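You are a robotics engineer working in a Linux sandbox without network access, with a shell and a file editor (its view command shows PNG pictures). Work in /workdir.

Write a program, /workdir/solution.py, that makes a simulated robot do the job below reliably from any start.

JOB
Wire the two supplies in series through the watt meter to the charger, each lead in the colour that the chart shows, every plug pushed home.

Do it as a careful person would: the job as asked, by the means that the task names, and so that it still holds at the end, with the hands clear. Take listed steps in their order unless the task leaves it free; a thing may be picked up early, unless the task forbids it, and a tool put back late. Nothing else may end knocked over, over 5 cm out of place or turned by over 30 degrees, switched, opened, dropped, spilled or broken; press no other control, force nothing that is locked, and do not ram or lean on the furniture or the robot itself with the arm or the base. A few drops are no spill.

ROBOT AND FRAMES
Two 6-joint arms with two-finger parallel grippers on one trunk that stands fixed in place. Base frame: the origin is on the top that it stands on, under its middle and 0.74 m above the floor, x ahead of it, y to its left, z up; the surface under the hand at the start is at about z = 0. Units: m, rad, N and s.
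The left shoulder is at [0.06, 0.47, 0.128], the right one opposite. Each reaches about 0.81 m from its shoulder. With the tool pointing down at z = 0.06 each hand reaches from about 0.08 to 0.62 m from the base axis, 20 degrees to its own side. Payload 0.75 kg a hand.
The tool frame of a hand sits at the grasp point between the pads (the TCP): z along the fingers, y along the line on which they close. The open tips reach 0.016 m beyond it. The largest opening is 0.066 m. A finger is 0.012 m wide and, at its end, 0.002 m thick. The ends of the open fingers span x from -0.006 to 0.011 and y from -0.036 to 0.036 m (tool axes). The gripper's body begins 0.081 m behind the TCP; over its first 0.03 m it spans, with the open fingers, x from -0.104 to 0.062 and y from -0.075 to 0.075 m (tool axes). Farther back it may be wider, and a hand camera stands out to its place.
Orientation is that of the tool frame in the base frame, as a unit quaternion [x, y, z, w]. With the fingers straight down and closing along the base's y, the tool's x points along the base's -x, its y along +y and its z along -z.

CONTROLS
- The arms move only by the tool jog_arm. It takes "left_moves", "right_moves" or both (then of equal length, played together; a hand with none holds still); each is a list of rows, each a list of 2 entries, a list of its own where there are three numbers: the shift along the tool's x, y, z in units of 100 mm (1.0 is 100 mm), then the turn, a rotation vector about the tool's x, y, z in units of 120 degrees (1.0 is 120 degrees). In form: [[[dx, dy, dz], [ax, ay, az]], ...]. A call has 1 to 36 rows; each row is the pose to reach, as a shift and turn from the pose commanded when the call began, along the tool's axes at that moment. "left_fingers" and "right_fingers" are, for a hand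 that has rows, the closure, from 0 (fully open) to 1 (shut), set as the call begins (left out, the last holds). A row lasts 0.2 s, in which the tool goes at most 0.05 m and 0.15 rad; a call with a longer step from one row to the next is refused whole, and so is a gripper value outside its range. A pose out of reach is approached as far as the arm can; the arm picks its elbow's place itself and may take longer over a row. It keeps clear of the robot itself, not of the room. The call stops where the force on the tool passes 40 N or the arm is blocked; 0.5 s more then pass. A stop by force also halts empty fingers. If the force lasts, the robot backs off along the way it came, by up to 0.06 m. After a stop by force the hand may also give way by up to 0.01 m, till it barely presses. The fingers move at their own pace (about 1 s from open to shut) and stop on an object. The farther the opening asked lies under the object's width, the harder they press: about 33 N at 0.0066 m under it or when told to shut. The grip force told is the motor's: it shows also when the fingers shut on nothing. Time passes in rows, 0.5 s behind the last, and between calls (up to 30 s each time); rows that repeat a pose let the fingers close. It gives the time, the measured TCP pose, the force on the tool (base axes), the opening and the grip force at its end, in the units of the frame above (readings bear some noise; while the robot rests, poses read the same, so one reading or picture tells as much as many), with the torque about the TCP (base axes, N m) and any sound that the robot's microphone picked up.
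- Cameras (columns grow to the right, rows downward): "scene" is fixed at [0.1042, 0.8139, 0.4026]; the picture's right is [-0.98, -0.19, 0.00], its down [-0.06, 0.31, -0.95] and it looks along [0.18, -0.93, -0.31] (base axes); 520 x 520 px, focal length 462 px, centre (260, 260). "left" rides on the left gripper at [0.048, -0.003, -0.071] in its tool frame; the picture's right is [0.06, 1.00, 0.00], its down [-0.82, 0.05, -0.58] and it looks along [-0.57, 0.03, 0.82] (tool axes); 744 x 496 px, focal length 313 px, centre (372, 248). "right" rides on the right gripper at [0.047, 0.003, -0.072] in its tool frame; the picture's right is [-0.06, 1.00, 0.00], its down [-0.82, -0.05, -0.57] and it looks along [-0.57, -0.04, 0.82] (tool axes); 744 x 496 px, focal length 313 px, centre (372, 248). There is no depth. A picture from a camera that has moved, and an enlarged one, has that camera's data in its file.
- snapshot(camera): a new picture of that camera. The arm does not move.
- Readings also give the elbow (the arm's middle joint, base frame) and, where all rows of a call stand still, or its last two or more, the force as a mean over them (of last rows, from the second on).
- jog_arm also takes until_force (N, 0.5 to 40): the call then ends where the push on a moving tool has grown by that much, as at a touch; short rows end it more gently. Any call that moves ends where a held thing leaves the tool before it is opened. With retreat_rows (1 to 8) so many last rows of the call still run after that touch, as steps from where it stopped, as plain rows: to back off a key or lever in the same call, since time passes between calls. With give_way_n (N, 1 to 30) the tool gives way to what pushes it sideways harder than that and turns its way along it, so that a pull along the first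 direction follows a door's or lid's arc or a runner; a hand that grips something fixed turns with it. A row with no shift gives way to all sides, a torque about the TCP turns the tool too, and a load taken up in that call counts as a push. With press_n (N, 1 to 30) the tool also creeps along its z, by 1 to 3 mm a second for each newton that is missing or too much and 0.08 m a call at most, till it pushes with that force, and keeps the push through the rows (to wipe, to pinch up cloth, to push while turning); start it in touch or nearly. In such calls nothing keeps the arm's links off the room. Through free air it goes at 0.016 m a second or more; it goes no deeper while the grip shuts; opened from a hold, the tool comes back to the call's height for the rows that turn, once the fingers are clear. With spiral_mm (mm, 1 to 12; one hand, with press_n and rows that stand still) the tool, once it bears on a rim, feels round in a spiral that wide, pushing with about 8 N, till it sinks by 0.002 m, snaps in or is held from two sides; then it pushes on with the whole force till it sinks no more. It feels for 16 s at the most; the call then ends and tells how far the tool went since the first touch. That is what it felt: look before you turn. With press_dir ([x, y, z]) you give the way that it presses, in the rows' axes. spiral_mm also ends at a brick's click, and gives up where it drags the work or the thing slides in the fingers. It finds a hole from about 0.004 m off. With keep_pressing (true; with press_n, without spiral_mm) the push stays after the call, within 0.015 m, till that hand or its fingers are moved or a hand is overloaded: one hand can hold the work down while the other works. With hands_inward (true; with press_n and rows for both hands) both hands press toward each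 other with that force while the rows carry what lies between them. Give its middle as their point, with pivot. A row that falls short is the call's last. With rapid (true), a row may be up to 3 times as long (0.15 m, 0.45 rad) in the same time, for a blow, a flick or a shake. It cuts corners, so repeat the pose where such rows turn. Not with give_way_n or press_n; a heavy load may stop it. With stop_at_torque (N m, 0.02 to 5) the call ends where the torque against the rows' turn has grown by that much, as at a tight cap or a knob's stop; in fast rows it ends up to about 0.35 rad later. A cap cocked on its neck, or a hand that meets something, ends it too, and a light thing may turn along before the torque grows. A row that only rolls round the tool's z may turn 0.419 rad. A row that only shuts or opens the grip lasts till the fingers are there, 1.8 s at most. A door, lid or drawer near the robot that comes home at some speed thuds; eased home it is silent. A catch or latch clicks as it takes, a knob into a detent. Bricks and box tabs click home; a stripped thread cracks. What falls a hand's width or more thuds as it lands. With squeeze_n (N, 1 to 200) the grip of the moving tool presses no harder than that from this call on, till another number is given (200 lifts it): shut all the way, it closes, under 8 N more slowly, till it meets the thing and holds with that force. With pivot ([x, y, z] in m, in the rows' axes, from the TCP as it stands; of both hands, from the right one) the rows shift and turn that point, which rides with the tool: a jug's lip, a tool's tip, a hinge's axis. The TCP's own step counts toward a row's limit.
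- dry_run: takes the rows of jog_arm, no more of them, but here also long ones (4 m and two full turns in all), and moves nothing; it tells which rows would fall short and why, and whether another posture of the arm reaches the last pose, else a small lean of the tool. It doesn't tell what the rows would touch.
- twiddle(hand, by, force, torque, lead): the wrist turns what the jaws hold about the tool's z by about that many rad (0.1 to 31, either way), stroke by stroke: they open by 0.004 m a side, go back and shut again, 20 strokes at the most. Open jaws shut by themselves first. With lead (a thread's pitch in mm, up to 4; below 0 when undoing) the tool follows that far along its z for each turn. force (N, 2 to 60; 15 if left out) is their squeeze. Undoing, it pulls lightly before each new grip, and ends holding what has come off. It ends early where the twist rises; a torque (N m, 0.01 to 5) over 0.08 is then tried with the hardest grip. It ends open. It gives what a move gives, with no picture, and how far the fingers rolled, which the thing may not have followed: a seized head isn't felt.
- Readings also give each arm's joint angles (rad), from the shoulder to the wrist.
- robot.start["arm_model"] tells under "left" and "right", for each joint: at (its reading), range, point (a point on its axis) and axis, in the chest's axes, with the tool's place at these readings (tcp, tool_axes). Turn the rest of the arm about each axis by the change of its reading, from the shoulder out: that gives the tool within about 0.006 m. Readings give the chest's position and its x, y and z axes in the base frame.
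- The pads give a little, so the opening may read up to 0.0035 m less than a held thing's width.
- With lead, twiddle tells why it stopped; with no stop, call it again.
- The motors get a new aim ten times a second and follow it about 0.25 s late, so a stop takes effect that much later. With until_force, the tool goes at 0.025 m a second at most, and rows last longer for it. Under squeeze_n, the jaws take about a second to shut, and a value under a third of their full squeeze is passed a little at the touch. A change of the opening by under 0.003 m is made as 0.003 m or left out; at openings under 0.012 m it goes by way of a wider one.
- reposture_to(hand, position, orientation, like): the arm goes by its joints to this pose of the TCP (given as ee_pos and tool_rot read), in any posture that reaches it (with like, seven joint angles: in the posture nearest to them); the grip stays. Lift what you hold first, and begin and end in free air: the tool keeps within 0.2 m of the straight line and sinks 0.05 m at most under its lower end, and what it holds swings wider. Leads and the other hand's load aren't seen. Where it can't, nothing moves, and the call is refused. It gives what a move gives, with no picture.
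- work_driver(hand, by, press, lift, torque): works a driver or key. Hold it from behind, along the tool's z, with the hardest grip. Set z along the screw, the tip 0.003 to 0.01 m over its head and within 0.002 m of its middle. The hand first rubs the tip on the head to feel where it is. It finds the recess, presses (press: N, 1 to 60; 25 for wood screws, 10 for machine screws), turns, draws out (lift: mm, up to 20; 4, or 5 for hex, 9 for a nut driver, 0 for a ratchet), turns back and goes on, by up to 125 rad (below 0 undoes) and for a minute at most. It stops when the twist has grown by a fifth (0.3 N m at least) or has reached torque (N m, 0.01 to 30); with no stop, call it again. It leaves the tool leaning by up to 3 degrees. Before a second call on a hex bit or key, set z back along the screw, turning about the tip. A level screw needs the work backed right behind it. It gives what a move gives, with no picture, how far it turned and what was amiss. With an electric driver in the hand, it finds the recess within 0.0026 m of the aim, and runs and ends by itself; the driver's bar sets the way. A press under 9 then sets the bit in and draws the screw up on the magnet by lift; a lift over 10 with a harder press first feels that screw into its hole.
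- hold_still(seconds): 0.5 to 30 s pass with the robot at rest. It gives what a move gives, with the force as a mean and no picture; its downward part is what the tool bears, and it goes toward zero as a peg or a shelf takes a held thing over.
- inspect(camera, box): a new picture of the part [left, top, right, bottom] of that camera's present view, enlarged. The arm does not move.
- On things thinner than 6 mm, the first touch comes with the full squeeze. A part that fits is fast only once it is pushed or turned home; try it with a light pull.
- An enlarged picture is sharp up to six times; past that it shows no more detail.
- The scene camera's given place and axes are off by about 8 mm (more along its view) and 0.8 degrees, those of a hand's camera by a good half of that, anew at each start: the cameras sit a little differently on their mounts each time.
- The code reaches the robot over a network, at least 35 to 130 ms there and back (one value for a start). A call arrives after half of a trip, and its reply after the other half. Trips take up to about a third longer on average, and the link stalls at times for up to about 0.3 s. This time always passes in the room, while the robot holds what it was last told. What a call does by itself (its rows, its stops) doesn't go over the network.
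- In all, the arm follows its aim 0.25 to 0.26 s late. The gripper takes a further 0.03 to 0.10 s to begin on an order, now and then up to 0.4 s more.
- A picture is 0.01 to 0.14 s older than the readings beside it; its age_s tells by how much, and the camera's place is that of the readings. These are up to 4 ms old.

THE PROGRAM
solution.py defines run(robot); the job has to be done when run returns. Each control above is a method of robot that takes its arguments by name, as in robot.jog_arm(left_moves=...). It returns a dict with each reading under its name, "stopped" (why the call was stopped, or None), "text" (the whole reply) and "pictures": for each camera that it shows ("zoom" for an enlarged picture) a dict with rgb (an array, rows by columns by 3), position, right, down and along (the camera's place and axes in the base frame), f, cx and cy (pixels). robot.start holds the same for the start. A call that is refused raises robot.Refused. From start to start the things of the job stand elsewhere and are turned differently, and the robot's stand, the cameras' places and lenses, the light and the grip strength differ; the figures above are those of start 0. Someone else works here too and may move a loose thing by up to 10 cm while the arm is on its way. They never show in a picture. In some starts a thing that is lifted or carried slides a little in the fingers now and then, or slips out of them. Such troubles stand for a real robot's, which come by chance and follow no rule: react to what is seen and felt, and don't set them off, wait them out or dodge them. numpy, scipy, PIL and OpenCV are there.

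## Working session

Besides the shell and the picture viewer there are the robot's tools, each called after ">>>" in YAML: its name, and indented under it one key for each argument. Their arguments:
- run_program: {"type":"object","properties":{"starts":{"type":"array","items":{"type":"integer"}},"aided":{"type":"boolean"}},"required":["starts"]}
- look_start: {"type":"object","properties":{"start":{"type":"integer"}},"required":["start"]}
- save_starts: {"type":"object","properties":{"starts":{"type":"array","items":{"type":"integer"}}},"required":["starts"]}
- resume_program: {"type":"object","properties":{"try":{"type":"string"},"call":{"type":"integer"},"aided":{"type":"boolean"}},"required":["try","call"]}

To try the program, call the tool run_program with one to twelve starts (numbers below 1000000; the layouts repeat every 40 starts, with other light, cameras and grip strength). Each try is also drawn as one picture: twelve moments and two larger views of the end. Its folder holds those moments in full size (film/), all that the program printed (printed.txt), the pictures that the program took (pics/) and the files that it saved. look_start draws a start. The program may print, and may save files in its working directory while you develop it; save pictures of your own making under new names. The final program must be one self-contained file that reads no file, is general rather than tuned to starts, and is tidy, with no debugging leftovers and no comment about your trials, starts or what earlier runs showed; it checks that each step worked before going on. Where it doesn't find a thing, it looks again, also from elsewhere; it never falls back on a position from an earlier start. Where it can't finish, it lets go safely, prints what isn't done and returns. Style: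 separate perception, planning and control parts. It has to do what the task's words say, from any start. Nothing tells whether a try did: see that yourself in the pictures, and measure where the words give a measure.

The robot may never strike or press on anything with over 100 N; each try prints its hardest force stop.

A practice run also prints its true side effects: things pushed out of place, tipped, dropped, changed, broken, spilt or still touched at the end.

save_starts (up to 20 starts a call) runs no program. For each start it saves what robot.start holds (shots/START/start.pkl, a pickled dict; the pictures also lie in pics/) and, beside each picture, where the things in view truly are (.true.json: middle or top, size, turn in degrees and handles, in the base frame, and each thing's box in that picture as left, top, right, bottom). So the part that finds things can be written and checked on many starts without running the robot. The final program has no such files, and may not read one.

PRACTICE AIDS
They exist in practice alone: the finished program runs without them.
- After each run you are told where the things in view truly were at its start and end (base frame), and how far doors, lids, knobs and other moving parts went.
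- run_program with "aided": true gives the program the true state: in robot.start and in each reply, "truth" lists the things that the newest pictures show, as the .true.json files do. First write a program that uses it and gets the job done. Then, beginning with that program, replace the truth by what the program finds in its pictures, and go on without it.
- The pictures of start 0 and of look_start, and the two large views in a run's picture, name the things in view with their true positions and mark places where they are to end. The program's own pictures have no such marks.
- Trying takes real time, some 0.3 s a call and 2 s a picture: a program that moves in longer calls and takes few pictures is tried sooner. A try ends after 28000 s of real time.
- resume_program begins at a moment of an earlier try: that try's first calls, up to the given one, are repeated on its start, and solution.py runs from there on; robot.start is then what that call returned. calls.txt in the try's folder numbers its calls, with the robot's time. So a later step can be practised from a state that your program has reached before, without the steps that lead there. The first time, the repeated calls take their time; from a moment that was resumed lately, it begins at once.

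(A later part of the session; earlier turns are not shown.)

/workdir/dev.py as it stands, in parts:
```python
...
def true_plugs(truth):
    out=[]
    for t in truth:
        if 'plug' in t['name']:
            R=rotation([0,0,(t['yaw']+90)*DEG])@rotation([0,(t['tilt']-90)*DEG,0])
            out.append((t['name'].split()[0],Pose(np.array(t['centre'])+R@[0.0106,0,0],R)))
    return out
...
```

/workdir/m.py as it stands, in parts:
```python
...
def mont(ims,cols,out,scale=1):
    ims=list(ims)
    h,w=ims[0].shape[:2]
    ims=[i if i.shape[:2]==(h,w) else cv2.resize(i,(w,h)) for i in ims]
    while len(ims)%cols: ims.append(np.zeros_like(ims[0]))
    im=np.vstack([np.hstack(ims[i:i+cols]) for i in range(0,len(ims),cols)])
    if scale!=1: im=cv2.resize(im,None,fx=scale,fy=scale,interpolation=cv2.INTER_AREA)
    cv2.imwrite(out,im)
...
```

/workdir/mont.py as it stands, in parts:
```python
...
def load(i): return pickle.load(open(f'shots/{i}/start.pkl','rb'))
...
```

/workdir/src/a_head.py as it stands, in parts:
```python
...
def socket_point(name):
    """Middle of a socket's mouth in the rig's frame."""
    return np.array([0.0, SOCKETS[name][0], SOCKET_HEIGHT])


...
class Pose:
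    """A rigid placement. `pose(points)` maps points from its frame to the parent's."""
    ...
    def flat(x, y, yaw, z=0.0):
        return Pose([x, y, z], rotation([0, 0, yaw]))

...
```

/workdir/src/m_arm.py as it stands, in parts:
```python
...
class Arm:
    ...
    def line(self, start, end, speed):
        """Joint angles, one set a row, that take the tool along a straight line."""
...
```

```bash
cd /workdir; cat src/e_fingers.py src/f_calibration.py src/g_mat.py
```

```text
# ======================================================================================
# Perception: the hand's own fingers
# ======================================================================================

def fingertip_pixel(brightness, expected, outward):
    """The corner of a dark finger's outline that sticks out farthest along `outward`."""
    half = 55
    corner = np.round(expected).astype(int) - half
    window = cv2.GaussianBlur(brightness[corner[1]:corner[1] + 2 * half, corner[0]:corner[0] + 2 * half], (0, 0), 0.8)
    window = cv2.resize(window, None, fx=4, fy=4, interpolation=cv2.INTER_CUBIC)
    root = np.round((half - outward * half * 0.9) * 4).astype(int)
    finger, behind = np.percentile(window, [8, 75])
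    labels, _ = ndimage.label(ndimage.binary_opening(window < 0.55 * finger + 0.45 * behind, iterations=5))
    near_root = labels[max(root[1] - 90, 0):root[1] + 90, max(root[0] - 90, 0):root[0] + 90]
    if behind < finger + 25 or not near_root.any():
        return None
    pixels = np.argwhere(labels == np.bincount(near_root[near_root > 0]).argmax())[:, ::-1]
    pixel = (pixels[(pixels @ outward).argmax()] + 0.5) / 4 - 0.5
    return corner + pixel + 0.7 * outward if np.abs(pixel - half).max() < half - 3 else None


def measure_mount(views, mount):
    """The camera's true pose in the tool's frame, from pictures with the fingers wide open.

    The fingers are what stays dark in all of them. None if their tips don't stand out.
    """
    view = views[0]
    brightness = np.max([other.rgb.max(2) for other in views], 0)
    corners = FINGERTIP + np.array([[0, -1, 0], [0, 1, 0]]) * FULL_OPENING / 2
    expected = view.project(mount.inverse(corners))
    inward = unit(expected.mean(0) - expected)
    ahead = unit(expected.mean(0) - view.project(mount.inverse(FINGERTIP - [0.01, 0, 0])))
    pixels = [fingertip_pixel(brightness, pixel, unit(way + 1.3 * ahead)) for pixel, way in zip(expected, inward)]
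    if any(pixel is None for pixel in pixels):
        return None
    weight = np.diag(1 / np.r_[[6 * MM] * 3, [0.5 * DEG] * 3] ** 2)
    measured, _, agreed = robust_pose_fit(
        lambda pose: (view.project(pose.inverse(corners)) - pixels).ravel() / 0.7, mount, mount, weight, rounds=12)
    return measured if agreed.min() > 0.3 and np.linalg.norm(measured.p - mount.p) < 0.022 else None


def past_fingers(view, points):
    """Which points, given in the camera's frame, are surely not hidden by the fingers."""
    eye, rays = view.mount.p, points @ view.mount.R.T
    depth = np.maximum(rays[..., 2], 1e-6)
    across = eye[0] + rays[..., 0] * (FINGERTIP[2] - eye[2]) / depth
    share = np.minimum((FINGERTIP[0] + 0.008 - eye[0]) / np.minimum(rays[..., 0], -1e-6), (FINGERTIP[2] - eye[2]) / depth)
    deepest = np.minimum((-0.012 - eye[0]) / np.minimum(rays[..., 0], -1e-6), (FINGERTIP[2] - eye[2]) / depth)
    sideways = np.maximum(*(np.abs(eye[1] + rays[..., 1] * part) for part in (share, deepest)))
    return (across > FINGERTIP[0] + 1.2 * MM) | (sideways < view.opening / 2 - 1 * MM)


# ======================================================================================
# Perception: where the hands and the rig truly are
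# ======================================================================================

JOINT_OFFSETS = np.array([0.8, 0.6, 0.7, 1.8, 1.5, 2.4]) * DEG


class Calibration:
    """A Kalman filter, fed by pictures of the sockets.

    For each arm it holds six joint offsets and a small twist of the tool; then the rig's x, y, yaw.
    """

    def __init__(self, chains):
        self.chains = chains
        self.slots = {side: slice(12 * k, 12 * k + 12) for k, side in enumerate(chains)}
        spread = np.r_[np.tile(np.r_[JOINT_OFFSETS, [1 * MM] * 3, [0.6 * DEG] * 3], len(chains)), 0, 0, 0]
        self.state, self.covariance = np.zeros(len(spread)), np.diag(spread ** 2)

    @property
    def rig(self):
        return Pose.flat(*self.state[-3:])

    def suppose_rig(self, place, spread):
        """Forget what is known of the rig's (x, y, yaw) and start from this guess."""
        self.state[-3:] = place
        self.covariance[-3:], self.covariance[:, -3:] = 0, 0
        self.loosen_rig(spread)

    def loosen_rig(self, spread):
        self.covariance[-3:, -3:] += np.diag(spread) ** 2

    def tool(self, side, angles, state=None):
        """The true pose of a tool whose motors read these angles."""
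        own = (self.state if state is None else state)[self.slots[side]]
        return self.chains[side].forward(angles + own[:6]) @ Pose(own[6:9], rotation(own[9:]))

    def angles(self, side, tool, near):
        """What the motors have to read for the tool to be truly at this pose. None if out of reach."""
        own = self.state[self.slots[side]]
        angles = self.chains[side].inverse(tool @ Pose(own[6:9], rotation(own[9:])).inverse, near + own[:6])
        return None if angles is None else angles - own[:6]

    def forecast(self, view):
        """A view's camera in the rig's frame, and how its twist depends on the state."""
        def camera(state):
            return Pose.flat(*state[-3:]).inverse @ self.tool(view.side, view.angles, state) @ view.mount

        expected = camera(self.state)
        steps = np.eye(len(self.state)) * 1e-6
        return expected, np.column_stack([camera(self.state + step).twist_from(expected) / 1e-6 for step in steps])

    def locate(self, view):
        """Measure a view's camera against the sockets, without learning from it."""
        expected, slopes = self.forecast(view)
        slack = np.diag([2 * MM] * 3 + [0.5 * DEG] * 3) ** 2
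        return locate_panel(view, expected, slopes @ self.covariance @ slopes.T + slack)

    def learn(self, view, fix):
        """Take in a measured camera pose. Its turn about the row of sockets is the least sure."""
        orbit = np.r_[np.cross([0, 1, 0], fix.camera.p - [0, 0, SOCKET_HEIGHT]), 0, 1, 0]
        orbit *= 2.5 * DEG * np.linalg.norm(orbit[:3])
        noise = np.diag([0.8 * MM] * 3 + [0.2 * DEG] * 3) ** 2 + np.outer(orbit, orbit)
        weight = fix.information @ np.linalg.inv(np.eye(6) + noise @ fix.information)
        before = self.state.copy()
        for _ in range(3):
            expected, slopes = self.forecast(view)
            spread = self.covariance @ slopes.T
            gain = spread @ weight @ np.linalg.inv(np.eye(6) + slopes @ spread @ weight)
            self.state = before + gain @ (fix.camera.twist_from(expected) + slopes @ (self.state - before))
        self.covariance -= gain @ spread.T
        self.covariance = (self.covariance + self.covariance.T) / 2


# ======================================================================================
# Perception: plugs and cables on the mat
# ======================================================================================

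COLOURS = ("black", "red", "yellow")
# What the leads' colours look like, relative to the mat's.
RED_ON_MAT, YELLOW_ON_MAT = np.array([1.45, 0.33, 0.30]), np.array([1.55, 1.12, 0.32])
ROBOT_FEET = [((0.0, 0.0), 0.052), ((0.05, 0.47), 0.1), ((0.05, -0.47), 0.1)]


def behind_rig(rig, eye, points):
    """Which points on the bench lie under the rig or are hidden by it."""
    eye, points = rig.inverse(eye), rig.inverse(points)
    hidden = np.zeros(points.shape[:-1], bool)
    for height, half_width in [(0.0, RIG_HALF_WIDTH), (0.016, RIG_HALF_WIDTH)] + [(z, BOX_HALF_WIDTH) for z in (0.03, 0.05, 0.075)]:
        crossing = points + (eye - points) * ((height - points[..., 2:]) / (eye[2] - points[..., 2:]))
        hidden |= (crossing[..., 0] > -0.004) & (np.abs(crossing[..., 1]) < half_width + 0.002)
    return hidden


def colour_shares(image, seen):
    """How much of each place black, red and yellow cover, with the mat as the reference."""
    coarse, known = image[::4, ::4], seen[::4, ::4]
    blueness = coarse[..., 2] / (coarse[..., 0] + 10)
    mat = np.median(coarse[known & (blueness >= np.percentile(blueness[known], 45))], 0)
    level = np.where(known, coarse[..., 1] / mat[1], 1.0)
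    light = np.clip(cv2.medianBlur(np.clip(level * 128, 0, 255).astype(np.uint8), 19) / 128, 0.6, 1.4)
    relative = image / mat / cv2.resize(light, seen.shape[::-1])[..., None]
    bare, red, yellow = np.moveaxis(relative @ np.linalg.inv([np.ones(3), RED_ON_MAT, YELLOW_ON_MAT]), -1, 0)
    total = np.maximum(bare + red + yellow, 0.05)
    vivid = (np.maximum(red, 0) + np.maximum(yellow, 0)) / total
    black = np.clip((0.92 - total) / 0.5, 0, 1) * np.clip(1.6 - 3.5 * vivid, 0, 1)
    shares = np.stack([black, (red - 0.04) / np.maximum(total, 0.6) / 0.8, (yellow - 0.04) / np.maximum(total, 0.6) / 0.8])
    return (np.clip(shares, 0, 1) * seen).astype(np.float32)


class MatMap:
    """The mat seen from above, a millimetre to a cell, put together from views of one place."""

    def __init__(self, views, rig, middle, half_size):
        self.origin = np.subtract(middle[:2], half_size)
        self.eye = views[0].camera.p
        x, y = np.meshgrid(*(np.arange(round(2 * half / MM)) * MM for half in half_size), indexing="ij")
        points = np.stack([x + self.origin[0], y + self.origin[1], np.full_like(x, BODY_HALF)], -1)
        clear = np.all([np.hypot(points[..., 0] - a, points[..., 1] - b) > r for (a, b), r in ROBOT_FEET], 0)
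        self.shares, self.seen = np.zeros((3, *x.shape), np.float32), np.zeros(x.shape, bool)
        for view in views:
            local = view.camera.inverse(points)
            pixels = view.project(local)
            seen = clear & view.shows(pixels) & past_fingers(view, local) & ~behind_rig(rig, view.camera.p, points)
            if seen[::4, ::4].sum() > 50:
                self.shares = np.maximum(self.shares, colour_shares(view.sample(pixels), seen))
                self.seen |= seen

    def sample(self, layer, points):
        """A layer's values at an array of (x, y) places; zero outside the map."""
        cells = ((np.reshape(points, (-1, points.shape[-2], 2)) - self.origin) / MM)[..., ::-1].astype(np.float32)
        return cv2.remap(layer.astype(np.float32, copy=False), cells, None, cv2.INTER_LINEAR).reshape(points.shape[:-1])

    def share(self, colour):
        return self.shares[COLOURS.index(colour)]

    def apparent(self, point):
        """Where a point above the mat appears in the map."""
        return (self.eye + (point - self.eye) * (self.eye[2] - BODY_HALF) / (self.eye[2] - point[2]))[:2]


@dataclass
class Plug:
    """A loose plug. `score` tells how well it was seen."""
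    colour: str
    pose: Pose
    score: float
    mates: dict = field(default_factory=dict)

    @property
    def middle(self):
        return self.pose([-BODY_LENGTH / 2, 0, 0])


def patch(along, across):
    """Points (x, y) of a plug's frame, from lists in millimetres; both sides of its axis."""
    return np.array([(x, side * y) for x in along for y in across for side in (-1, 1)]) * MM


PLUG_PATCHES = {
    "flanks": patch(np.linspace(-26, -4, 9), [4.3]), "spine": patch(np.linspace(-27, -3, 9), [1.5]),
    "left": np.abs(patch(np.linspace(-27, -3, 7), [9.5])) * [-1, 1], "right": np.abs(patch(np.linspace(-27, -3, 7), [9.5])) * [-1, -1],
    "shoulders": patch([4, 7], [5.0]), "hips": patch([-36, -39], [6.5]),
    "boot": patch([-32, -35], [1.5]), "cable": patch([-40, -43, -46], [0.3]),
    "pin": patch([5, 8, 11, 14], [0.3]), "beside pin": patch([7, 11, 15], [5.0]), "beyond": patch([22, 25, 28], [0.3]),
}


def plug_scores(mat, colour, places, yaws):
    """How much like a plug of this colour the map looks, at rows of places and yaws."""
    turns = np.stack([np.cos(yaws), np.sin(yaws), -np.sin(yaws), np.cos(yaws)], -1).reshape(-1, 2, 2)

    def mean(layer, name):
        return mat.sample(layer, places[:, None] + PLUG_PATCHES[name] @ turns).mean(1)

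    own = {name: mean(mat.share(colour), name) for name in PLUG_PATCHES}
    body = 0.65 * own["flanks"] + 0.35 * own["spine"]
    edges = 0.2 * (own["left"] + own["right"]) + 0.25 * own["shoulders"] + 0.2 * own["hips"]
    brass = np.clip(3 * (mean(mat.share("yellow"), "pin") - mean(mat.share("yellow"), "beside pin")), 0, 1)
    ends = 0.15 * own["boot"] + 0.1 * own["cable"] + 0.1 * brass - 0.1 * own["beyond"] - 0.1 * own["pin"]
    return body - edges + ends * body


def find_plugs(mat, colour):
    """Things of one colour that look like plugs, the best first."""
    filled = cv2.blur(mat.share(colour), (7, 7))
    cells = np.argwhere((filled[::2, ::2] > 0.6) & (cv2.blur(mat.share(colour), (41, 41))[::2, ::2] < 0.62))[:6000] * 2
    if not len(cells):
        return []
    yaws = np.arange(0, 360, 15) * DEG
    middles = mat.origin + cells * MM
    fronts = BODY_LENGTH / 2 * np.column_stack([np.cos(yaws), np.sin(yaws)])
    scores = np.array([plug_scores(mat, colour, middles + front, np.full(len(cells), yaw)) for yaw, front in zip(yaws, fronts)])
    best, turn = scores.max(0), scores.argmax(0)
    plugs = []
    while best.max() > 0.45 and len(plugs) < 10:
        guess = np.r_[middles[best.argmax()], yaws[turn[best.argmax()]]]
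        for reach in (1.0, 0.5, 0.25):
            trials = guess + reach * np.array(list(itertools.product([-2 * MM, 0, 2 * MM], [-2 * MM, 0, 2 * MM], [-0.12, 0, 0.12])))
            fronts = BODY_LENGTH / 2 * np.column_stack([np.cos(trials[:, 2]), np.sin(trials[:, 2])])
            scores = plug_scores(mat, colour, trials[:, :2] + fronts, trials[:, 2])
            guess, front = trials[scores.argmax()], fronts[scores.argmax()]
        plugs.append(Plug(colour, Pose.flat(*(guess[:2] + front), guess[2], BODY_HALF), float(scores.max())))
        local = (middles - guess[:2]) @ plugs[-1].pose.R[:2, :2]
        best[(np.abs(local[:, 0]) < 0.026) & (np.abs(local[:, 1]) < 0.009)] = 0
        best[best.argmax()] *= np.linalg.norm(middles[best.argmax()] - guess[:2]) > 0.008
    return plugs


def trace_cable(mat, colour, start, heading, ends):
    """Follow a cable from `start` by a beam search.

    `ends` are rows of (x, y, heading on arrival). Returns for each the cost of the best way
    there, which is about the centimetres of it that no cable is seen on, and that way.
    """
    step = 5 * MM
    layer = mat.share(colour)
    hidden = np.maximum(np.delete(mat.shares, COLOURS.index(colour), 0).max(0), ~mat.seen)
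    bends = np.array([-0.6, -0.36, -0.2, -0.08, 0, 0.08, 0.2, 0.36, 0.6])
    ways = (start + np.array([-3, -1.5, 0, 1.5, 3])[:, None] * MM * [-np.sin(heading), np.cos(heading)])[:, None]
    headings, costs = np.full(len(ways), heading), np.zeros(len(ways))
    results = [(np.inf, None)] * len(ends)
    for count in range(1, int(1.25 * CABLE_LENGTH / step)):
        turned = (headings[:, None] + bends).ravel()
        ahead = np.column_stack([np.cos(turned), np.sin(turned)])
        places = np.repeat(ways[:, -1], len(bends), 0) + step * ahead
        side = ahead[:, ::-1] * [-5.5 * MM, 5.5 * MM]
        probes = np.stack([places, places - step / 2 * ahead, places + side, places - side], 1)
        values = mat.sample(layer, probes)
        on_cable = np.clip(1.7 * values[:, :2].mean(1) - 0.8 * values[:, 2:].min(1), 0, 1)
        on_cable = np.maximum(on_cable, 0.55 * mat.sample(hidden, probes[:, :2]).mean(1))
        totals = (costs[:, None] + 2.5 * bends ** 2).ravel() + 0.5 * (1 - on_cable)
        order = np.argsort(totals)
        cells = np.column_stack([places[order] / (2.5 * MM), wrap(turned[order]) / 0.2]).round().astype(int)
        keep = order[np.sort(np.unique(cells @ [1_000_000, 100, 1], return_index=True)[1])[:900]]
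        ways = np.concatenate([ways[keep // len(bends)], places[keep, None]], 1)
        headings, costs = turned[keep], totals[keep]
        length_cost = (max(abs(count * step - TRACED_LENGTH) - 0.015, 0) / 0.02) ** 2 * 0.5
        for index, end in enumerate(ends):
            arrivals = costs + length_cost + ((ways[:, -1] - end[:2]) ** 2).sum(1) / (8 * MM) ** 2 + 2 * wrap(headings - end[2]) ** 2
            if arrivals.min() < results[index][0]:
                results[index] = (arrivals.min(), ways[arrivals.argmin()])
    return results
```

```bash
cd /workdir; cat src/m_arm.py src/p_job.py; echo ------; cat dev.py rec.py solution.py m.py t10.py
```

```text
# ======================================================================================
# Control: one arm and its hand
# ======================================================================================

JOINT_STIFFNESS = np.array([105.0, 265.0, 225.0, 92.0, 92.0, 10.0])
JOINT_FRICTION = np.array([5.5, 9.5, 7.5, 3.5, 3.5, 5.0]) * 1e-3


class Setback(Exception):
    """A step didn't work; the job goes on with a new look at the bench."""


class Arm:
    """Moves one arm. Poses and angles are those that its motors read.

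    Each joint trails its command by a droop plus a friction band. Both are learnt as the arm
    moves and are commanded on top.
    """

    def __init__(self, robot, side, chain):
        self.robot, self.side, self.chain, self.reading = robot, side, chain, robot.start
        self.command = self.pose
        self.lag = np.column_stack([np.zeros(6), JOINT_FRICTION])
        self.lag_covariance = np.array([np.diag([4e-3, 0.3 * band]) ** 2 for band in JOINT_FRICTION])

    def told(self, name):
        return self.reading[f"{self.side}_{name}"]

    @property
    def pose(self):
        return Pose(self.told("ee_pos"), Rotation.from_quat(self.told("tool_rot")).as_matrix())

    @property
    def angles(self):
        return self.angles_at(self.pose)

    def angles_at(self, pose):
        counted = np.array(self.told("joint angles"))[JOINTS]
        exact = self.chain.inverse(pose, counted)
        return counted if exact is None else exact

    def jog(self, poses, opening=None, **options):
        """Play commanded poses as rows. False if the robot stopped short of the last."""
        for first in range(0, len(poses), 36):
            batch = poses[first:first + 36]
            steps = [self.command.inverse @ pose for pose in batch]
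            options[f"{self.side}_moves"] = [
                [(step.p / 0.1).tolist(), (rotation_vector(step.R) / (120 * DEG)).tolist()] for step in steps]
            if opening is not None:
                options[f"{self.side}_fingers"] = float(np.clip(1 - opening / FULL_OPENING, 0, 1))
            self.reading = self.robot.jog_arm(**options)
            astray = np.linalg.norm(self.pose.p - batch[-1].p) > 0.045
            if self.reading["stopped"] or "short by" in self.reading["text"] or astray:
                self.command = self.pose
                return False
            self.command = batch[-1]
        return True

    def grip(self, opening):
        self.jog([self.command] * 3, opening)

    def line(self, start, end, speed):
        """Joint angles, one set a row, that take the tool along a straight line."""
        first, last = self.chain.forward(start), self.chain.forward(end)
        turn = max(np.linalg.norm(last.twist_from(first)[3:]), abs((end - start)[5] - (end - start)[0]))
        count = int(max(1, np.ceil(np.linalg.norm(last.p - first.p) / speed), np.ceil(turn / 0.125)))
        rows = []
        for share in np.arange(1, count + 1) / count:
            blend = start + (end - start) * share
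            straight = self.chain.inverse(Pose(first.p + (last.p - first.p) * share, self.chain.forward(blend).R), blend)
            rows.append(straight if self.chain.allows(straight, 0.03) else blend)
        return rows

    def follow(self, rows, opening=None, **options):
        """Command rows of joint angles, splitting any step that is too long for one row."""
        poses = [self.command]
        for pose in map(self.chain.forward, rows):
            start, twist = poses[-1], pose.twist_from(poses[-1])
            count = int(max(np.linalg.norm(twist[:3]) / 0.048, np.linalg.norm(twist[3:]) / 0.144)) + 1
            poses += [start.moved(twist * k / count) for k in range(1, count + 1)]
        return self.jog(poses[1:], opening, **options)

    def move(self, stops, speed, opening=None, learn=True):
        """Go through a list of joint angles along straight lines. False if it fell short."""
        rows = [self.angles]
        for stop in stops:
            rows += self.line(rows[-1], stop, speed)
        droop, band = self.lag.T
        ways, pushed = np.zeros(6), []
        for before, after in zip(rows, rows[1:]):
            ways = np.where(np.abs(after - before) > min(1.5e-3, 0.03 / len(rows)), np.sign(after - before), ways)
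            pushed.append(after + droop + band * ways)
        if not self.follow(pushed + [pushed[-1]] * 2 + [rows[-1] + droop], opening):
            return False
        if learn:
            self.learn_lag(pushed[-1] - self.angles, ways, rows[-1] - rows[0])
        return True

    def learn_lag(self, lags, ways, travel):
        """One Kalman step for each joint's droop and friction band."""
        for joint, (lag, covariance) in enumerate(zip(self.lag, self.lag_covariance)):
            covariance += np.diag([0.006, 0.001]) ** 2 * min(np.abs(travel).max(), 0.5) + np.eye(2) * 2e-4 ** 2
            if ways[joint]:
                row = np.array([1.0, ways[joint]])
                gain = covariance @ row / (row @ covariance @ row + 1.5e-3 ** 2)
                lag += gain * np.clip(lags[joint] - row @ lag, -0.012, 0.012)
                covariance -= np.outer(gain, row @ covariance)
            lag[1] = np.clip(lag[1], 0.0, 2.5 * JOINT_FRICTION[joint])

    def feel_in(self, direction, force, width):
        """Press along a direction of the base frame, feeling round for a hole. True at a snap."""
        self.jog([self.command] * 10, press_n=force, spiral_mm=width / MM,
                 press_dir=(self.command.R.T @ direction).tolist())
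        self.command = self.pose
        return any(sound in str(self.reading.get("heard")) for sound in ("snap", "click"))


class Hand:
    """An arm with its fingers and camera. Poses are true ones, as far as the calibration knows."""

    def __init__(self, robot, side, calibration):
        self.robot, self.side, self.calibration = robot, side, calibration
        self.sign = 1 if side == "left" else -1
        self.arm = Arm(robot, side, calibration.chains[side])
        self.mount = self.told_mount = self.arm.pose.inverse @ View(robot.start["pictures"][side]).read
        self.home = self.arm.angles

    @property
    def pose(self):
        return self.calibration.tool(self.side, self.arm.angles)

    @property
    def opening(self):
        return self.arm.told("opening")

    def posture(self, pose):
        """Joint angles that put the tool at a pose. None if it is out of reach."""
        seed = self.home.copy()
        seed[5] += self.sign * (pose @ Pose(R=hand_axes(0, 0))).yaw
        angles = self.calibration.angles(self.side, pose, seed)
        if angles is not None:
            angles[5] = wrap(angles[5])
        return angles if self.arm.chain.allows(angles) else None

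    def go(self, *poses, speed=0.04, opening=None, learn=True):
        """Move through poses; the last has to be reached."""
        stops = [self.posture(pose) for pose in poses]
        if stops[-1] is None:
            raise Setback(f"a pose is out of the {self.side} arm's reach")
        if not self.arm.move([stop for stop in stops if stop is not None], speed, opening, learn):
            raise Setback(f"the {self.side} arm was stopped")

    def behind_camera(self, place, axes):
        """The tool's pose, with these axes, that has the camera at this place."""
        return Pose(place - axes @ self.told_mount.p, axes)

    def look(self, point=None, radius=0.0):
        """A picture; with a point, enlarged to what lies within `radius` of it."""
        if point is None:
            picture = self.robot.snapshot(camera=self.side)["pictures"][self.side]
        else:
            whole = View(self.robot.start["pictures"][self.side])
            seen = (self.pose @ self.mount).inverse(point)
            size = np.array(whole.rgb.shape[1::-1])
            half = size / 2 * min(radius * whole.f / seen[2] / (size[1] / 2), 1.0)
            middle = np.clip(whole.project(seen), half, size - half)
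            box = np.round(np.r_[middle - half, middle + half]).astype(int).tolist()
            picture = self.robot.inspect(camera=self.side, box=box)["pictures"]["zoom"]
        view = View(picture)
        view.side, view.opening = self.side, self.opening
        view.angles = self.arm.angles_at(view.read @ self.told_mount.inverse)
        return self.placed(view)

    def placed(self, view):
        """The view with its camera's true pose by the present calibration."""
        view.mount = self.mount
        view.camera = self.calibration.tool(self.side, view.angles) @ self.mount
        return view


# ======================================================================================
# Control: the job
# ======================================================================================

STATION = np.array([0.24, 0.18, 0.42])  # Where the left camera looks down from; the right one opposite.


class Job:
    def __init__(self, robot):
        start = robot.start
        chest = Pose(start["chest position"], np.array(start["chest axes"]).T)
        self.calibration = Calibration({side: Chain(start["arm_model"][side], chest) for side in ("left", "right")})
        self.hands = [Hand(robot, side, self.calibration) for side in ("left", "right")]

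    def park(self, hand):
        hand.go(Pose([0.24, hand.sign * 0.33, 0.30], hand_axes(0, 0)), speed=0.046, opening=FULL_OPENING)

    def overhead(self, hand, place):
        """Two pictures from one place, with the hand turned round between them."""
        views = []
        yaws = [0.0, -hand.sign * 179 * DEG]
        for yaw in sorted(yaws, key=lambda yaw: abs(wrap(yaw + np.pi - hand.pose.yaw))):
            hand.go(hand.behind_camera(place, hand_axes(yaw, 0)), speed=0.046, opening=FULL_OPENING)
            views.append(hand.look())
        return views

    def search_rig(self, view):
        """Look for the row of sockets at any distance. True if it was found."""
        fixes = []
        for distance in np.arange(0.26, 0.50, 0.03):
            self.calibration.suppose_rig([distance, 0.03, 0.0], [0.015, 0.1, 4 * DEG])
            fix = self.calibration.locate(view)
            if fix:
                fixes.append((sum(fix.support.values()), distance, fix))
        support, distance, fix = max(fixes, key=lambda entry: entry[0], default=(0, 0, None))
        if support < 3.5:
            return False
        self.calibration.suppose_rig([distance, 0.03, 0.0], [0.05, 0.2, 10 * DEG])
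        self.calibration.learn(view, fix)
        return True

    def calibrate(self):
        self.park(self.hands[1])
        found = False
        for hand in self.hands:
            views = self.overhead(hand, STATION * [1, hand.sign, 1])
            for place, yaw in (([0.13, 0.18, 0.2], -10), ([0.14, 0.03, 0.2], 5)):
                hand.go(hand.behind_camera(np.multiply(place, [1, hand.sign, 1]), hand_axes(hand.sign * yaw * DEG, 38 * DEG)))
                views.append(hand.look())
            hand.mount = measure_mount(views + [View(hand.robot.start["pictures"][hand.side])], hand.told_mount)
            print(hand.side, "mount", hand.mount.twist_from(hand.told_mount)[:3] * 1000)
            for view in views[2:]:
                hand.placed(view)
                if not found:
                    found = self.search_rig(view)
                else:
                    fix = self.calibration.locate(view)
                    self.calibration.learn(view, fix)
                print(self.calibration.state[-3:] * [1000, 1000, 1 / DEG])
            rig = self.calibration.rig
            for y in (0.04, 0.18):
                hand.go(Pose([rig.p[0] - 0.05, hand.sign * y, 0.095], hand_axes(rig.yaw, 22 * DEG)))
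                view = hand.look()
                fix = self.calibration.locate(view)
                print("near miss", fix.camera.twist_from(self.calibration.forecast(view)[0]) * np.r_[[1000] * 3, [1 / DEG] * 3], len(fix.support))
                self.calibration.learn(view, fix)
            self.park(hand)
------
import glob,pickle,json,sys,time,os
for _f in sorted(glob.glob('/workdir/src/*.py')): exec(compile(open(_f).read(),_f,'exec'))
np.set_printoptions(suppress=True,linewidth=200,precision=2)
from m import mont
def views(run):
    out=[]; last=None
    for n,k,r,*c in pickle.load(open(run+'/log.pkl','rb')):
        if 'left_ee_pos' in r: last=r
        for cam,p in r.get('pictures',{}).items():
            v=View(p); v.hand=k.get('camera',cam); v.kind=n; v.reading=last; v.truth=r.get('truth'); out.append(v)
    return out
def draw(im,px,col=(0,255,0),s=1):
    for u in np.reshape(px,(-1,2)):
        if np.all(np.abs(u)<5000): cv2.circle(im,tuple(np.round((u+.5)*s*16-8).astype(int).tolist()),12,col,-1,cv2.LINE_AA,4)
def true_plugs(truth):
    out=[]
    for t in truth:
        if 'plug' in t['name']:
            R=rotation([0,0,(t['yaw']+90)*DEG])@rotation([0,(t['tilt']-90)*DEG,0])
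            out.append((t['name'].split()[0],Pose(np.array(t['centre'])+R@[0.0106,0,0],R)))
    return out
def show_plug(v,pose,colour,size=300,gain=1.3):
    pts,nrm,tg,found,on=outline_edges(v,pose,colour,0.6*MM); px=v.project(pose(pts))
    c=(px.min(0)+px.max(0))/2; h=(px.max(0)-px.min(0)).max()*0.62; s=size/(2*h)
    M=np.array([[s,0,size/2-s*c[0]],[0,s,size/2-s*c[1]]]); im=cv2.warpAffine((v.rgb[...,::-1]*gain).clip(0,255).astype('u1'),M,(size,size),flags=cv2.INTER_CUBIC)
    draw(im,(px*s+M[:,2])[found]); draw(im,(px*s+M[:,2])[~found],(255,0,255)); return im[::-1,::-1].copy()
class _R: pass
def load_job(run):
    L=pickle.load(open(run+'/log.pkl','rb')); r=_R(); r.start=L[0][2]; job=Job(r)
    st,mounts=pickle.load(open(run+'/cal.pkl','rb')); job.calibration.state=st; job.calibration.covariance=np.eye(27)*1e-3**2
    H={h.side:h for h in job.hands}
    for s,m in mounts.items(): H[s].mount=Pose(*m)
    vs=[]
    for v in views(run):
        if v.kind=='start' or v.hand=='scene': continue
        h=H[v.hand]; h.arm.reading=v.reading; v.side=v.hand; v.opening=h.opening
        v.angles=h.arm.angles_at(v.read@h.told_mount.inverse); vs.append(h.placed(v))
    return job,vs,L
def map_image(m,plugs=(),ways=()):
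    b,r,y=m.shares; im=np.where(m.seen[...,None],235,170)*np.ones(3); 
    im=im*(1-np.clip(b+r+y,0,1))[...,None]+r[...,None]*[0,0,230]+y[...,None]*[0,190,220]; im=im.clip(0,255).astype('u1')
    def px(p): return ((np.asarray(p)[...,:2]-m.origin)/MM)[...,::-1]
    for w in ways:
        if w is not None: draw(im,px(w),(0,200,0))
    for p in plugs:
        c=px(p.pose([[0,.008,0],[.017,0,0],[0,-.008,0],[-.03,-.008,0],[-.03,.008,0]])); cv2.polylines(im,[np.round(c).astype(int)],True,(255,80,0),1,cv2.LINE_AA)
    im=im[::-1,::-1].copy()
    for p in plugs:
        c=np.array(im.shape[1::-1])-px(p.pose([.02,0,0])); cv2.putText(im,'%d'%(p.score*100),(int(c[0])-8,int(c[1])),0,.4,(200,0,0),1,cv2.LINE_AA)
    return im
import pickle,time
class Rec:
    """dev only: records the calls"""
    def __init__(s,robot): s._r=robot; s.start=robot.start; s.Refused=robot.Refused; s.log=[('start',{},robot.start)]; s.keep=True
    def __getattr__(s,n):
        def f(**k):
            r=getattr(s._r,n)(**k); s.log.append((n,k,r)); return r
        return f
    def save(s): pickle.dump(s.log,open('log.pkl','wb'))
import sys; sys.path.insert(0,'/workdir')
from dev import *
from rec import Rec
def run(robot):
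    robot=Rec(robot)
    job=Job(robot)
    try:
        job.calibrate()
    finally:
        robot.save(); pickle.dump((job.calibration.state,{h.side:(h.mount.p,h.mount.R) for h in job.hands}),open('cal.pkl','wb'))
import sys,cv2,numpy as np
def mont(ims,cols,out,scale=1):
    ims=list(ims)
    h,w=ims[0].shape[:2]
    ims=[i if i.shape[:2]==(h,w) else cv2.resize(i,(w,h)) for i in ims]
    while len(ims)%cols: ims.append(np.zeros_like(ims[0]))
    im=np.vstack([np.hstack(ims[i:i+cols]) for i in range(0,len(ims),cols)])
    if scale!=1: im=cv2.resize(im,None,fx=scale,fy=scale,interpolation=cv2.INTER_AREA)
    cv2.imwrite(out,im)
if __name__=='__main__':
    out,cols,scale=sys.argv[1],int(sys.argv[2]),float(sys.argv[3])
    ims=[]
    for f in sys.argv[4:]:
        im=cv2.imread(f)
        if 'scene' not in f and 'film' not in f: im=im[::-1,::-1].copy()
        cv2.putText(im,f.split('/')[-1][:-4],(5,25),0,0.8,(0,255,255),2); ims.append(im)
    mont(ims,cols,out,scale)
from dev import *
ims=[]
for run in sorted(glob.glob('runs/012_*')):
    job,vs,L=load_job(run); T=[(t['name'].split()[0],np.array(t['centre'])) for t in L[0][2]['truth'] if 'plug' in t['name']]
    row=[]
    for h in job.hands:
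        w=[v for v in vs if v.side==h.side][:2]
        t=time.time(); m=MatMap(w,job.calibration.rig,[0.25,h.sign*0.15],[0.25,0.37]); t1=time.time()
        P=[p for c in COLOURS for p in find_plugs(m,c)]; t2=time.time()
        ways=[];cs=[]
        for c in COLOURS:
            Q=[p for p in P if p.colour==c and p.score>0.6]; ends=np.array([[*p.pose([-0.04,0,0])[:2],p.pose.yaw] for p in Q])
            for i,p in enumerate(Q[:-1]):
                R=trace_cable(m,c,ends[i,:2],p.pose.yaw+np.pi,ends[i+1:])
                cs+=[(c[0],round(r[0],1),len(r[1])) for r in R if r[0]<25]; ways+=[r[1] for r in R if r[0]<12]
        E=np.array([min(((p.pose([-0.0106,0,0])-c)[:2] for col,c in T if col==p.colour),key=np.linalg.norm) for p in P if p.score>0.6])*1000
        print(run[-3:],h.side,'%.1f %.1f %.1f'%(t1-t,t2-t1,time.time()-t2),len(E),np.median(E,0),np.abs(E-np.median(E,0)).max(0),' '.join('%s%.1f/%d'%c for c in cs))
        row.append(map_image(m,P,ways))
    ims.append(np.hstack(row))
cv2.imwrite('tmp/a.png',np.vstack(ims[:3])); cv2.imwrite('tmp/b.png',np.vstack(ims[3:6]))
```

View /workdir/start0/pics/000_scene.png

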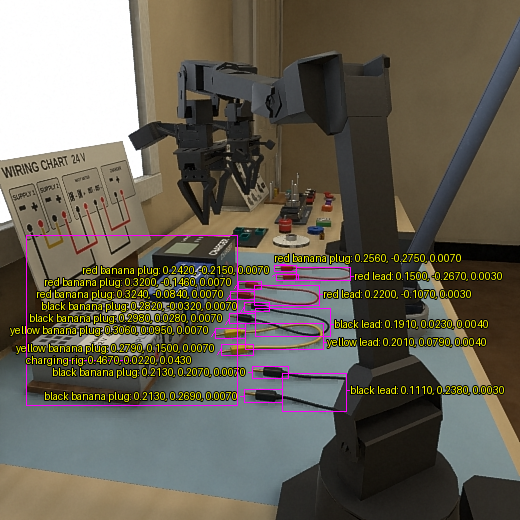

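View /workdir/start0/pics/000_left.png

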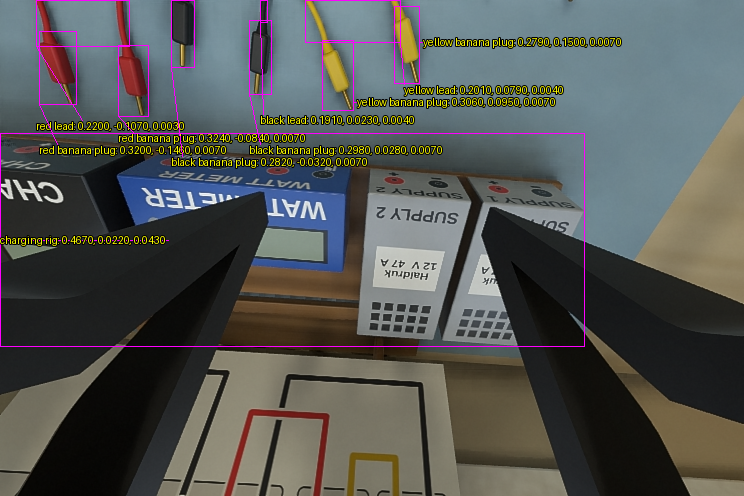

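```bash
cd /workdir; ls shots/0 shots/0/pics; python3 -c "
import json
d=json.load(open('shots/0/pics/000_scene.true.json'))
print(json.dumps(d)[:1500])"; cat geo3.py | head -60
```

```text
shots/0:
pics
start.pkl

shots/0/pics:
000_left.json
000_left.png
000_left.true.json
000_right.json
000_right.png
000_right.true.json
000_scene.json
000_scene.png
000_scene.true.json
{"time_s": 0.0, "things": [{"name": "yellow lead", "centre": [0.201, 0.079, 0.004], "corners": [[0.143, 0.081, 0.006], [0.165, 0.033, 0.005], [0.283, 0.084, 0.007], [0.256, 0.14, 0.007]], "top_z": 0.007, "box": [245, 323, 323, 349]}, {"name": "yellow banana plug", "centre": [0.279, 0.15, 0.007], "size": [0.013, 0.013, 0.055], "yaw": -65.0, "tilt": 90, "foot_top_z": [0.0, 0.013], "box": [221, 344, 253, 355]}, {"name": "yellow banana plug", "centre": [0.306, 0.095, 0.007], "size": [0.013, 0.013, 0.055], "yaw": -64.0, "tilt": 90, "foot_top_z": [0.0, 0.013], "box": [215, 328, 245, 338]}, {"name": "black lead", "centre": [0.111, 0.238, 0.003], "corners": [[0.06, 0.265, 0.002], [0.06, 0.211, 0.002], [0.187, 0.207, 0.007], [0.187, 0.269, 0.007]], "top_z": 0.007, "box": [282, 373, 346, 411]}, {"name": "black banana plug", "centre": [0.213, 0.269, 0.007], "size": [0.013, 0.013, 0.055], "yaw": -90.0, "tilt": 90, "foot_top_z": [0.0, 0.013], "box": [244, 389, 282, 402]}, {"name": "black banana plug", "centre": [0.213, 0.207, 0.007], "size": [0.013, 0.013, 0.055], "yaw": -90.0, "tilt": 90, "foot_top_z": [0.0, 0.013], "box": [252, 366, 288, 378]}, {"name": "red lead", "centre": [0.22, -0.107, 0.003], "corners": [[0.167, -0.13, 0.002], [0.294, -0.144, 0.007], [0.299, -0.082, 0.007], [0.171, -0.077, 0.002]], "top_z": 0.007, "box": [254, 285, 319, 305]}, {"name": "red banana plug", "centre": [0.324, -0.084, 0.007], "size":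 [0.013, 0.013, 0.055], "yaw": -94.0, "tilt": 90, "foot_top_z": [0.0, 0
import cv2,numpy as np
from scipy.ndimage import map_coordinates
im=cv2.imread('tmp/mos.png')[...,::-1].astype('f4'); g=im[...,1]
C0=[(191,180),(325,183),(510,187),(645,190),(860,195),(994,199),(1169,202),(1304,206),(1586,213),(1721,216)]
a=np.linspace(0,2*np.pi,72,endpoint=False); out=[]
for c in C0:
    c=np.array(c,float)
    for it in range(3):
        r=np.arange(6,14,.1); v=map_coordinates(g,[c[1]+np.outer(np.sin(a),r),c[0]+np.outer(np.cos(a),r)],order=3)
        rr=r[v.argmax(1)]; x=np.linalg.lstsq(np.c_[np.cos(a),np.sin(a),np.ones(72)],rr,rcond=None)[0]; c+=x[:2]
    r=np.arange(0,40,.1); v=map_coordinates(g,[c[1]+np.outer(np.sin(a),r),c[0]+np.outer(np.cos(a),r)],order=3).mean(0)
    out.append(c); k=np.arange(280,360); print(np.round(c,2),round(x[2],2),r[k[v[k].argmax()]], np.round(v[::10][[5,7,8,9,10,11,12,13,20,28,29,30,31,32,33,34,36]]).astype(int))
out=np.array(out); d=np.linalg.norm(out-out[0],axis=1); s=40/np.mean(d[1::2]-d[::2]); print(s,d*s); print(np.polyfit(out[:,0],out[:,1],1), out[:,1]-np.polyval(np.polyfit(out[:,0],out[:,1],1),out[:,0]))
ang=np.degrees(np.arctan(np.polyfit(out[:,0],out[:,1],1)[0])); M=cv2.getRotationMatrix2D(tuple(out[0]),ang,1); R=cv2.warpAffine(im,M,im.shape[1::-1])
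for name,x0,x1 in (('S',230,280),('W',1040,1100),('C',1850,1950)):
    p=R[:,x0:x1].mean(1); e=np.linalg.norm(np.gradient(p,axis=0),axis=1); pk=[i for i in range(2,len(e)-2) if e[i]>e[i-1] and e[i]>=e[i+1] and e[i]>3.5]
    print(name,[round((out[0][1]-i)*s,1) for i in pk])
p=R[135:142].mean(0); e=np.linalg.norm(np.gradient(p,axis=0),axis=1); print([round((i-out[0][0])*s,1) for i in range(2,len(e)-2) if e[i]>e[i-1] and e[i]>=e[i+1] and e[i]>6])
```

```bash
cd /workdir; cat > t11.py <<'E'
from dev import *
ims=[]
for s in range(40):
    T={}
    for c in ('scene','left','right'):
        for t in json.load(open(f'shots/{s}/pics/000_{c}.true.json'))['things']: T[(t['name'],tuple(t['centre']))]=t
    im=np.full((240,400,3),245,'u1')
    def px(p): p=np.asarray(p); return np.round(np.stack([200-p[...,1]*430,215-p[...,0]*430],-1)).astype(int)
    for t in T.values():
        col={'red':(0,0,220),'black':(0,0,0),'yellow':(0,180,220)}.get(t['name'].split()[0],(0,150,0))
        if 'lead' in t['name'] and 'corners' in t: cv2.polylines(im,[px(t['corners'])],True,tuple(int(v*.4+150) for v in col),1,cv2.LINE_AA)
        elif 'rig' in t['name']:
            R=Pose.flat(t['centre'][0]-0.086,t['centre'][1],0); cv2.line(im,tuple(px(R([0,.2975,0])).tolist()),tuple(px(R([0,-.2975,0])).tolist()),(150,100,0),2)
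            for n in SOCKETS: cv2.circle(im,tuple(px(R(socket_point(n))).tolist()),2,(0,0,255) if n[-1]=='+' else (0,0,0),-1)
        elif 'plug' not in t['name']: cv2.circle(im,tuple(px(t['centre']).tolist()),4,col,1)
    for c,p in true_plugs(T.values()):
        col={'red':(0,0,220),'black':(0,0,0),'yellow':(0,180,220)}[c]
        a=px(p([[-.03,0,0],[0,0,0],[.017,0,0]])); cv2.line(im,tuple(a[0].tolist()),tuple(a[1].tolist()),col,4,cv2.LINE_AA); cv2.line(im,tuple(a[1].tolist()),tuple(a[2].tolist()),col,1,cv2.LINE_AA)
    cv2.circle(im,tuple(px([0,0]).tolist()),4,(0,0,0),1)
    cv2.putText(im,str(s),(5,20),0,.6,(255,0,0),2); cv2.rectangle(im,(0,0),(399,239),(0,0,0),1); ims.append(im)
mont(ims[:20],4,'tmp/lay0.png'); mont(ims[20:],4,'tmp/lay1.png')
E
python3 t11.py
```

```text
(no output)
```

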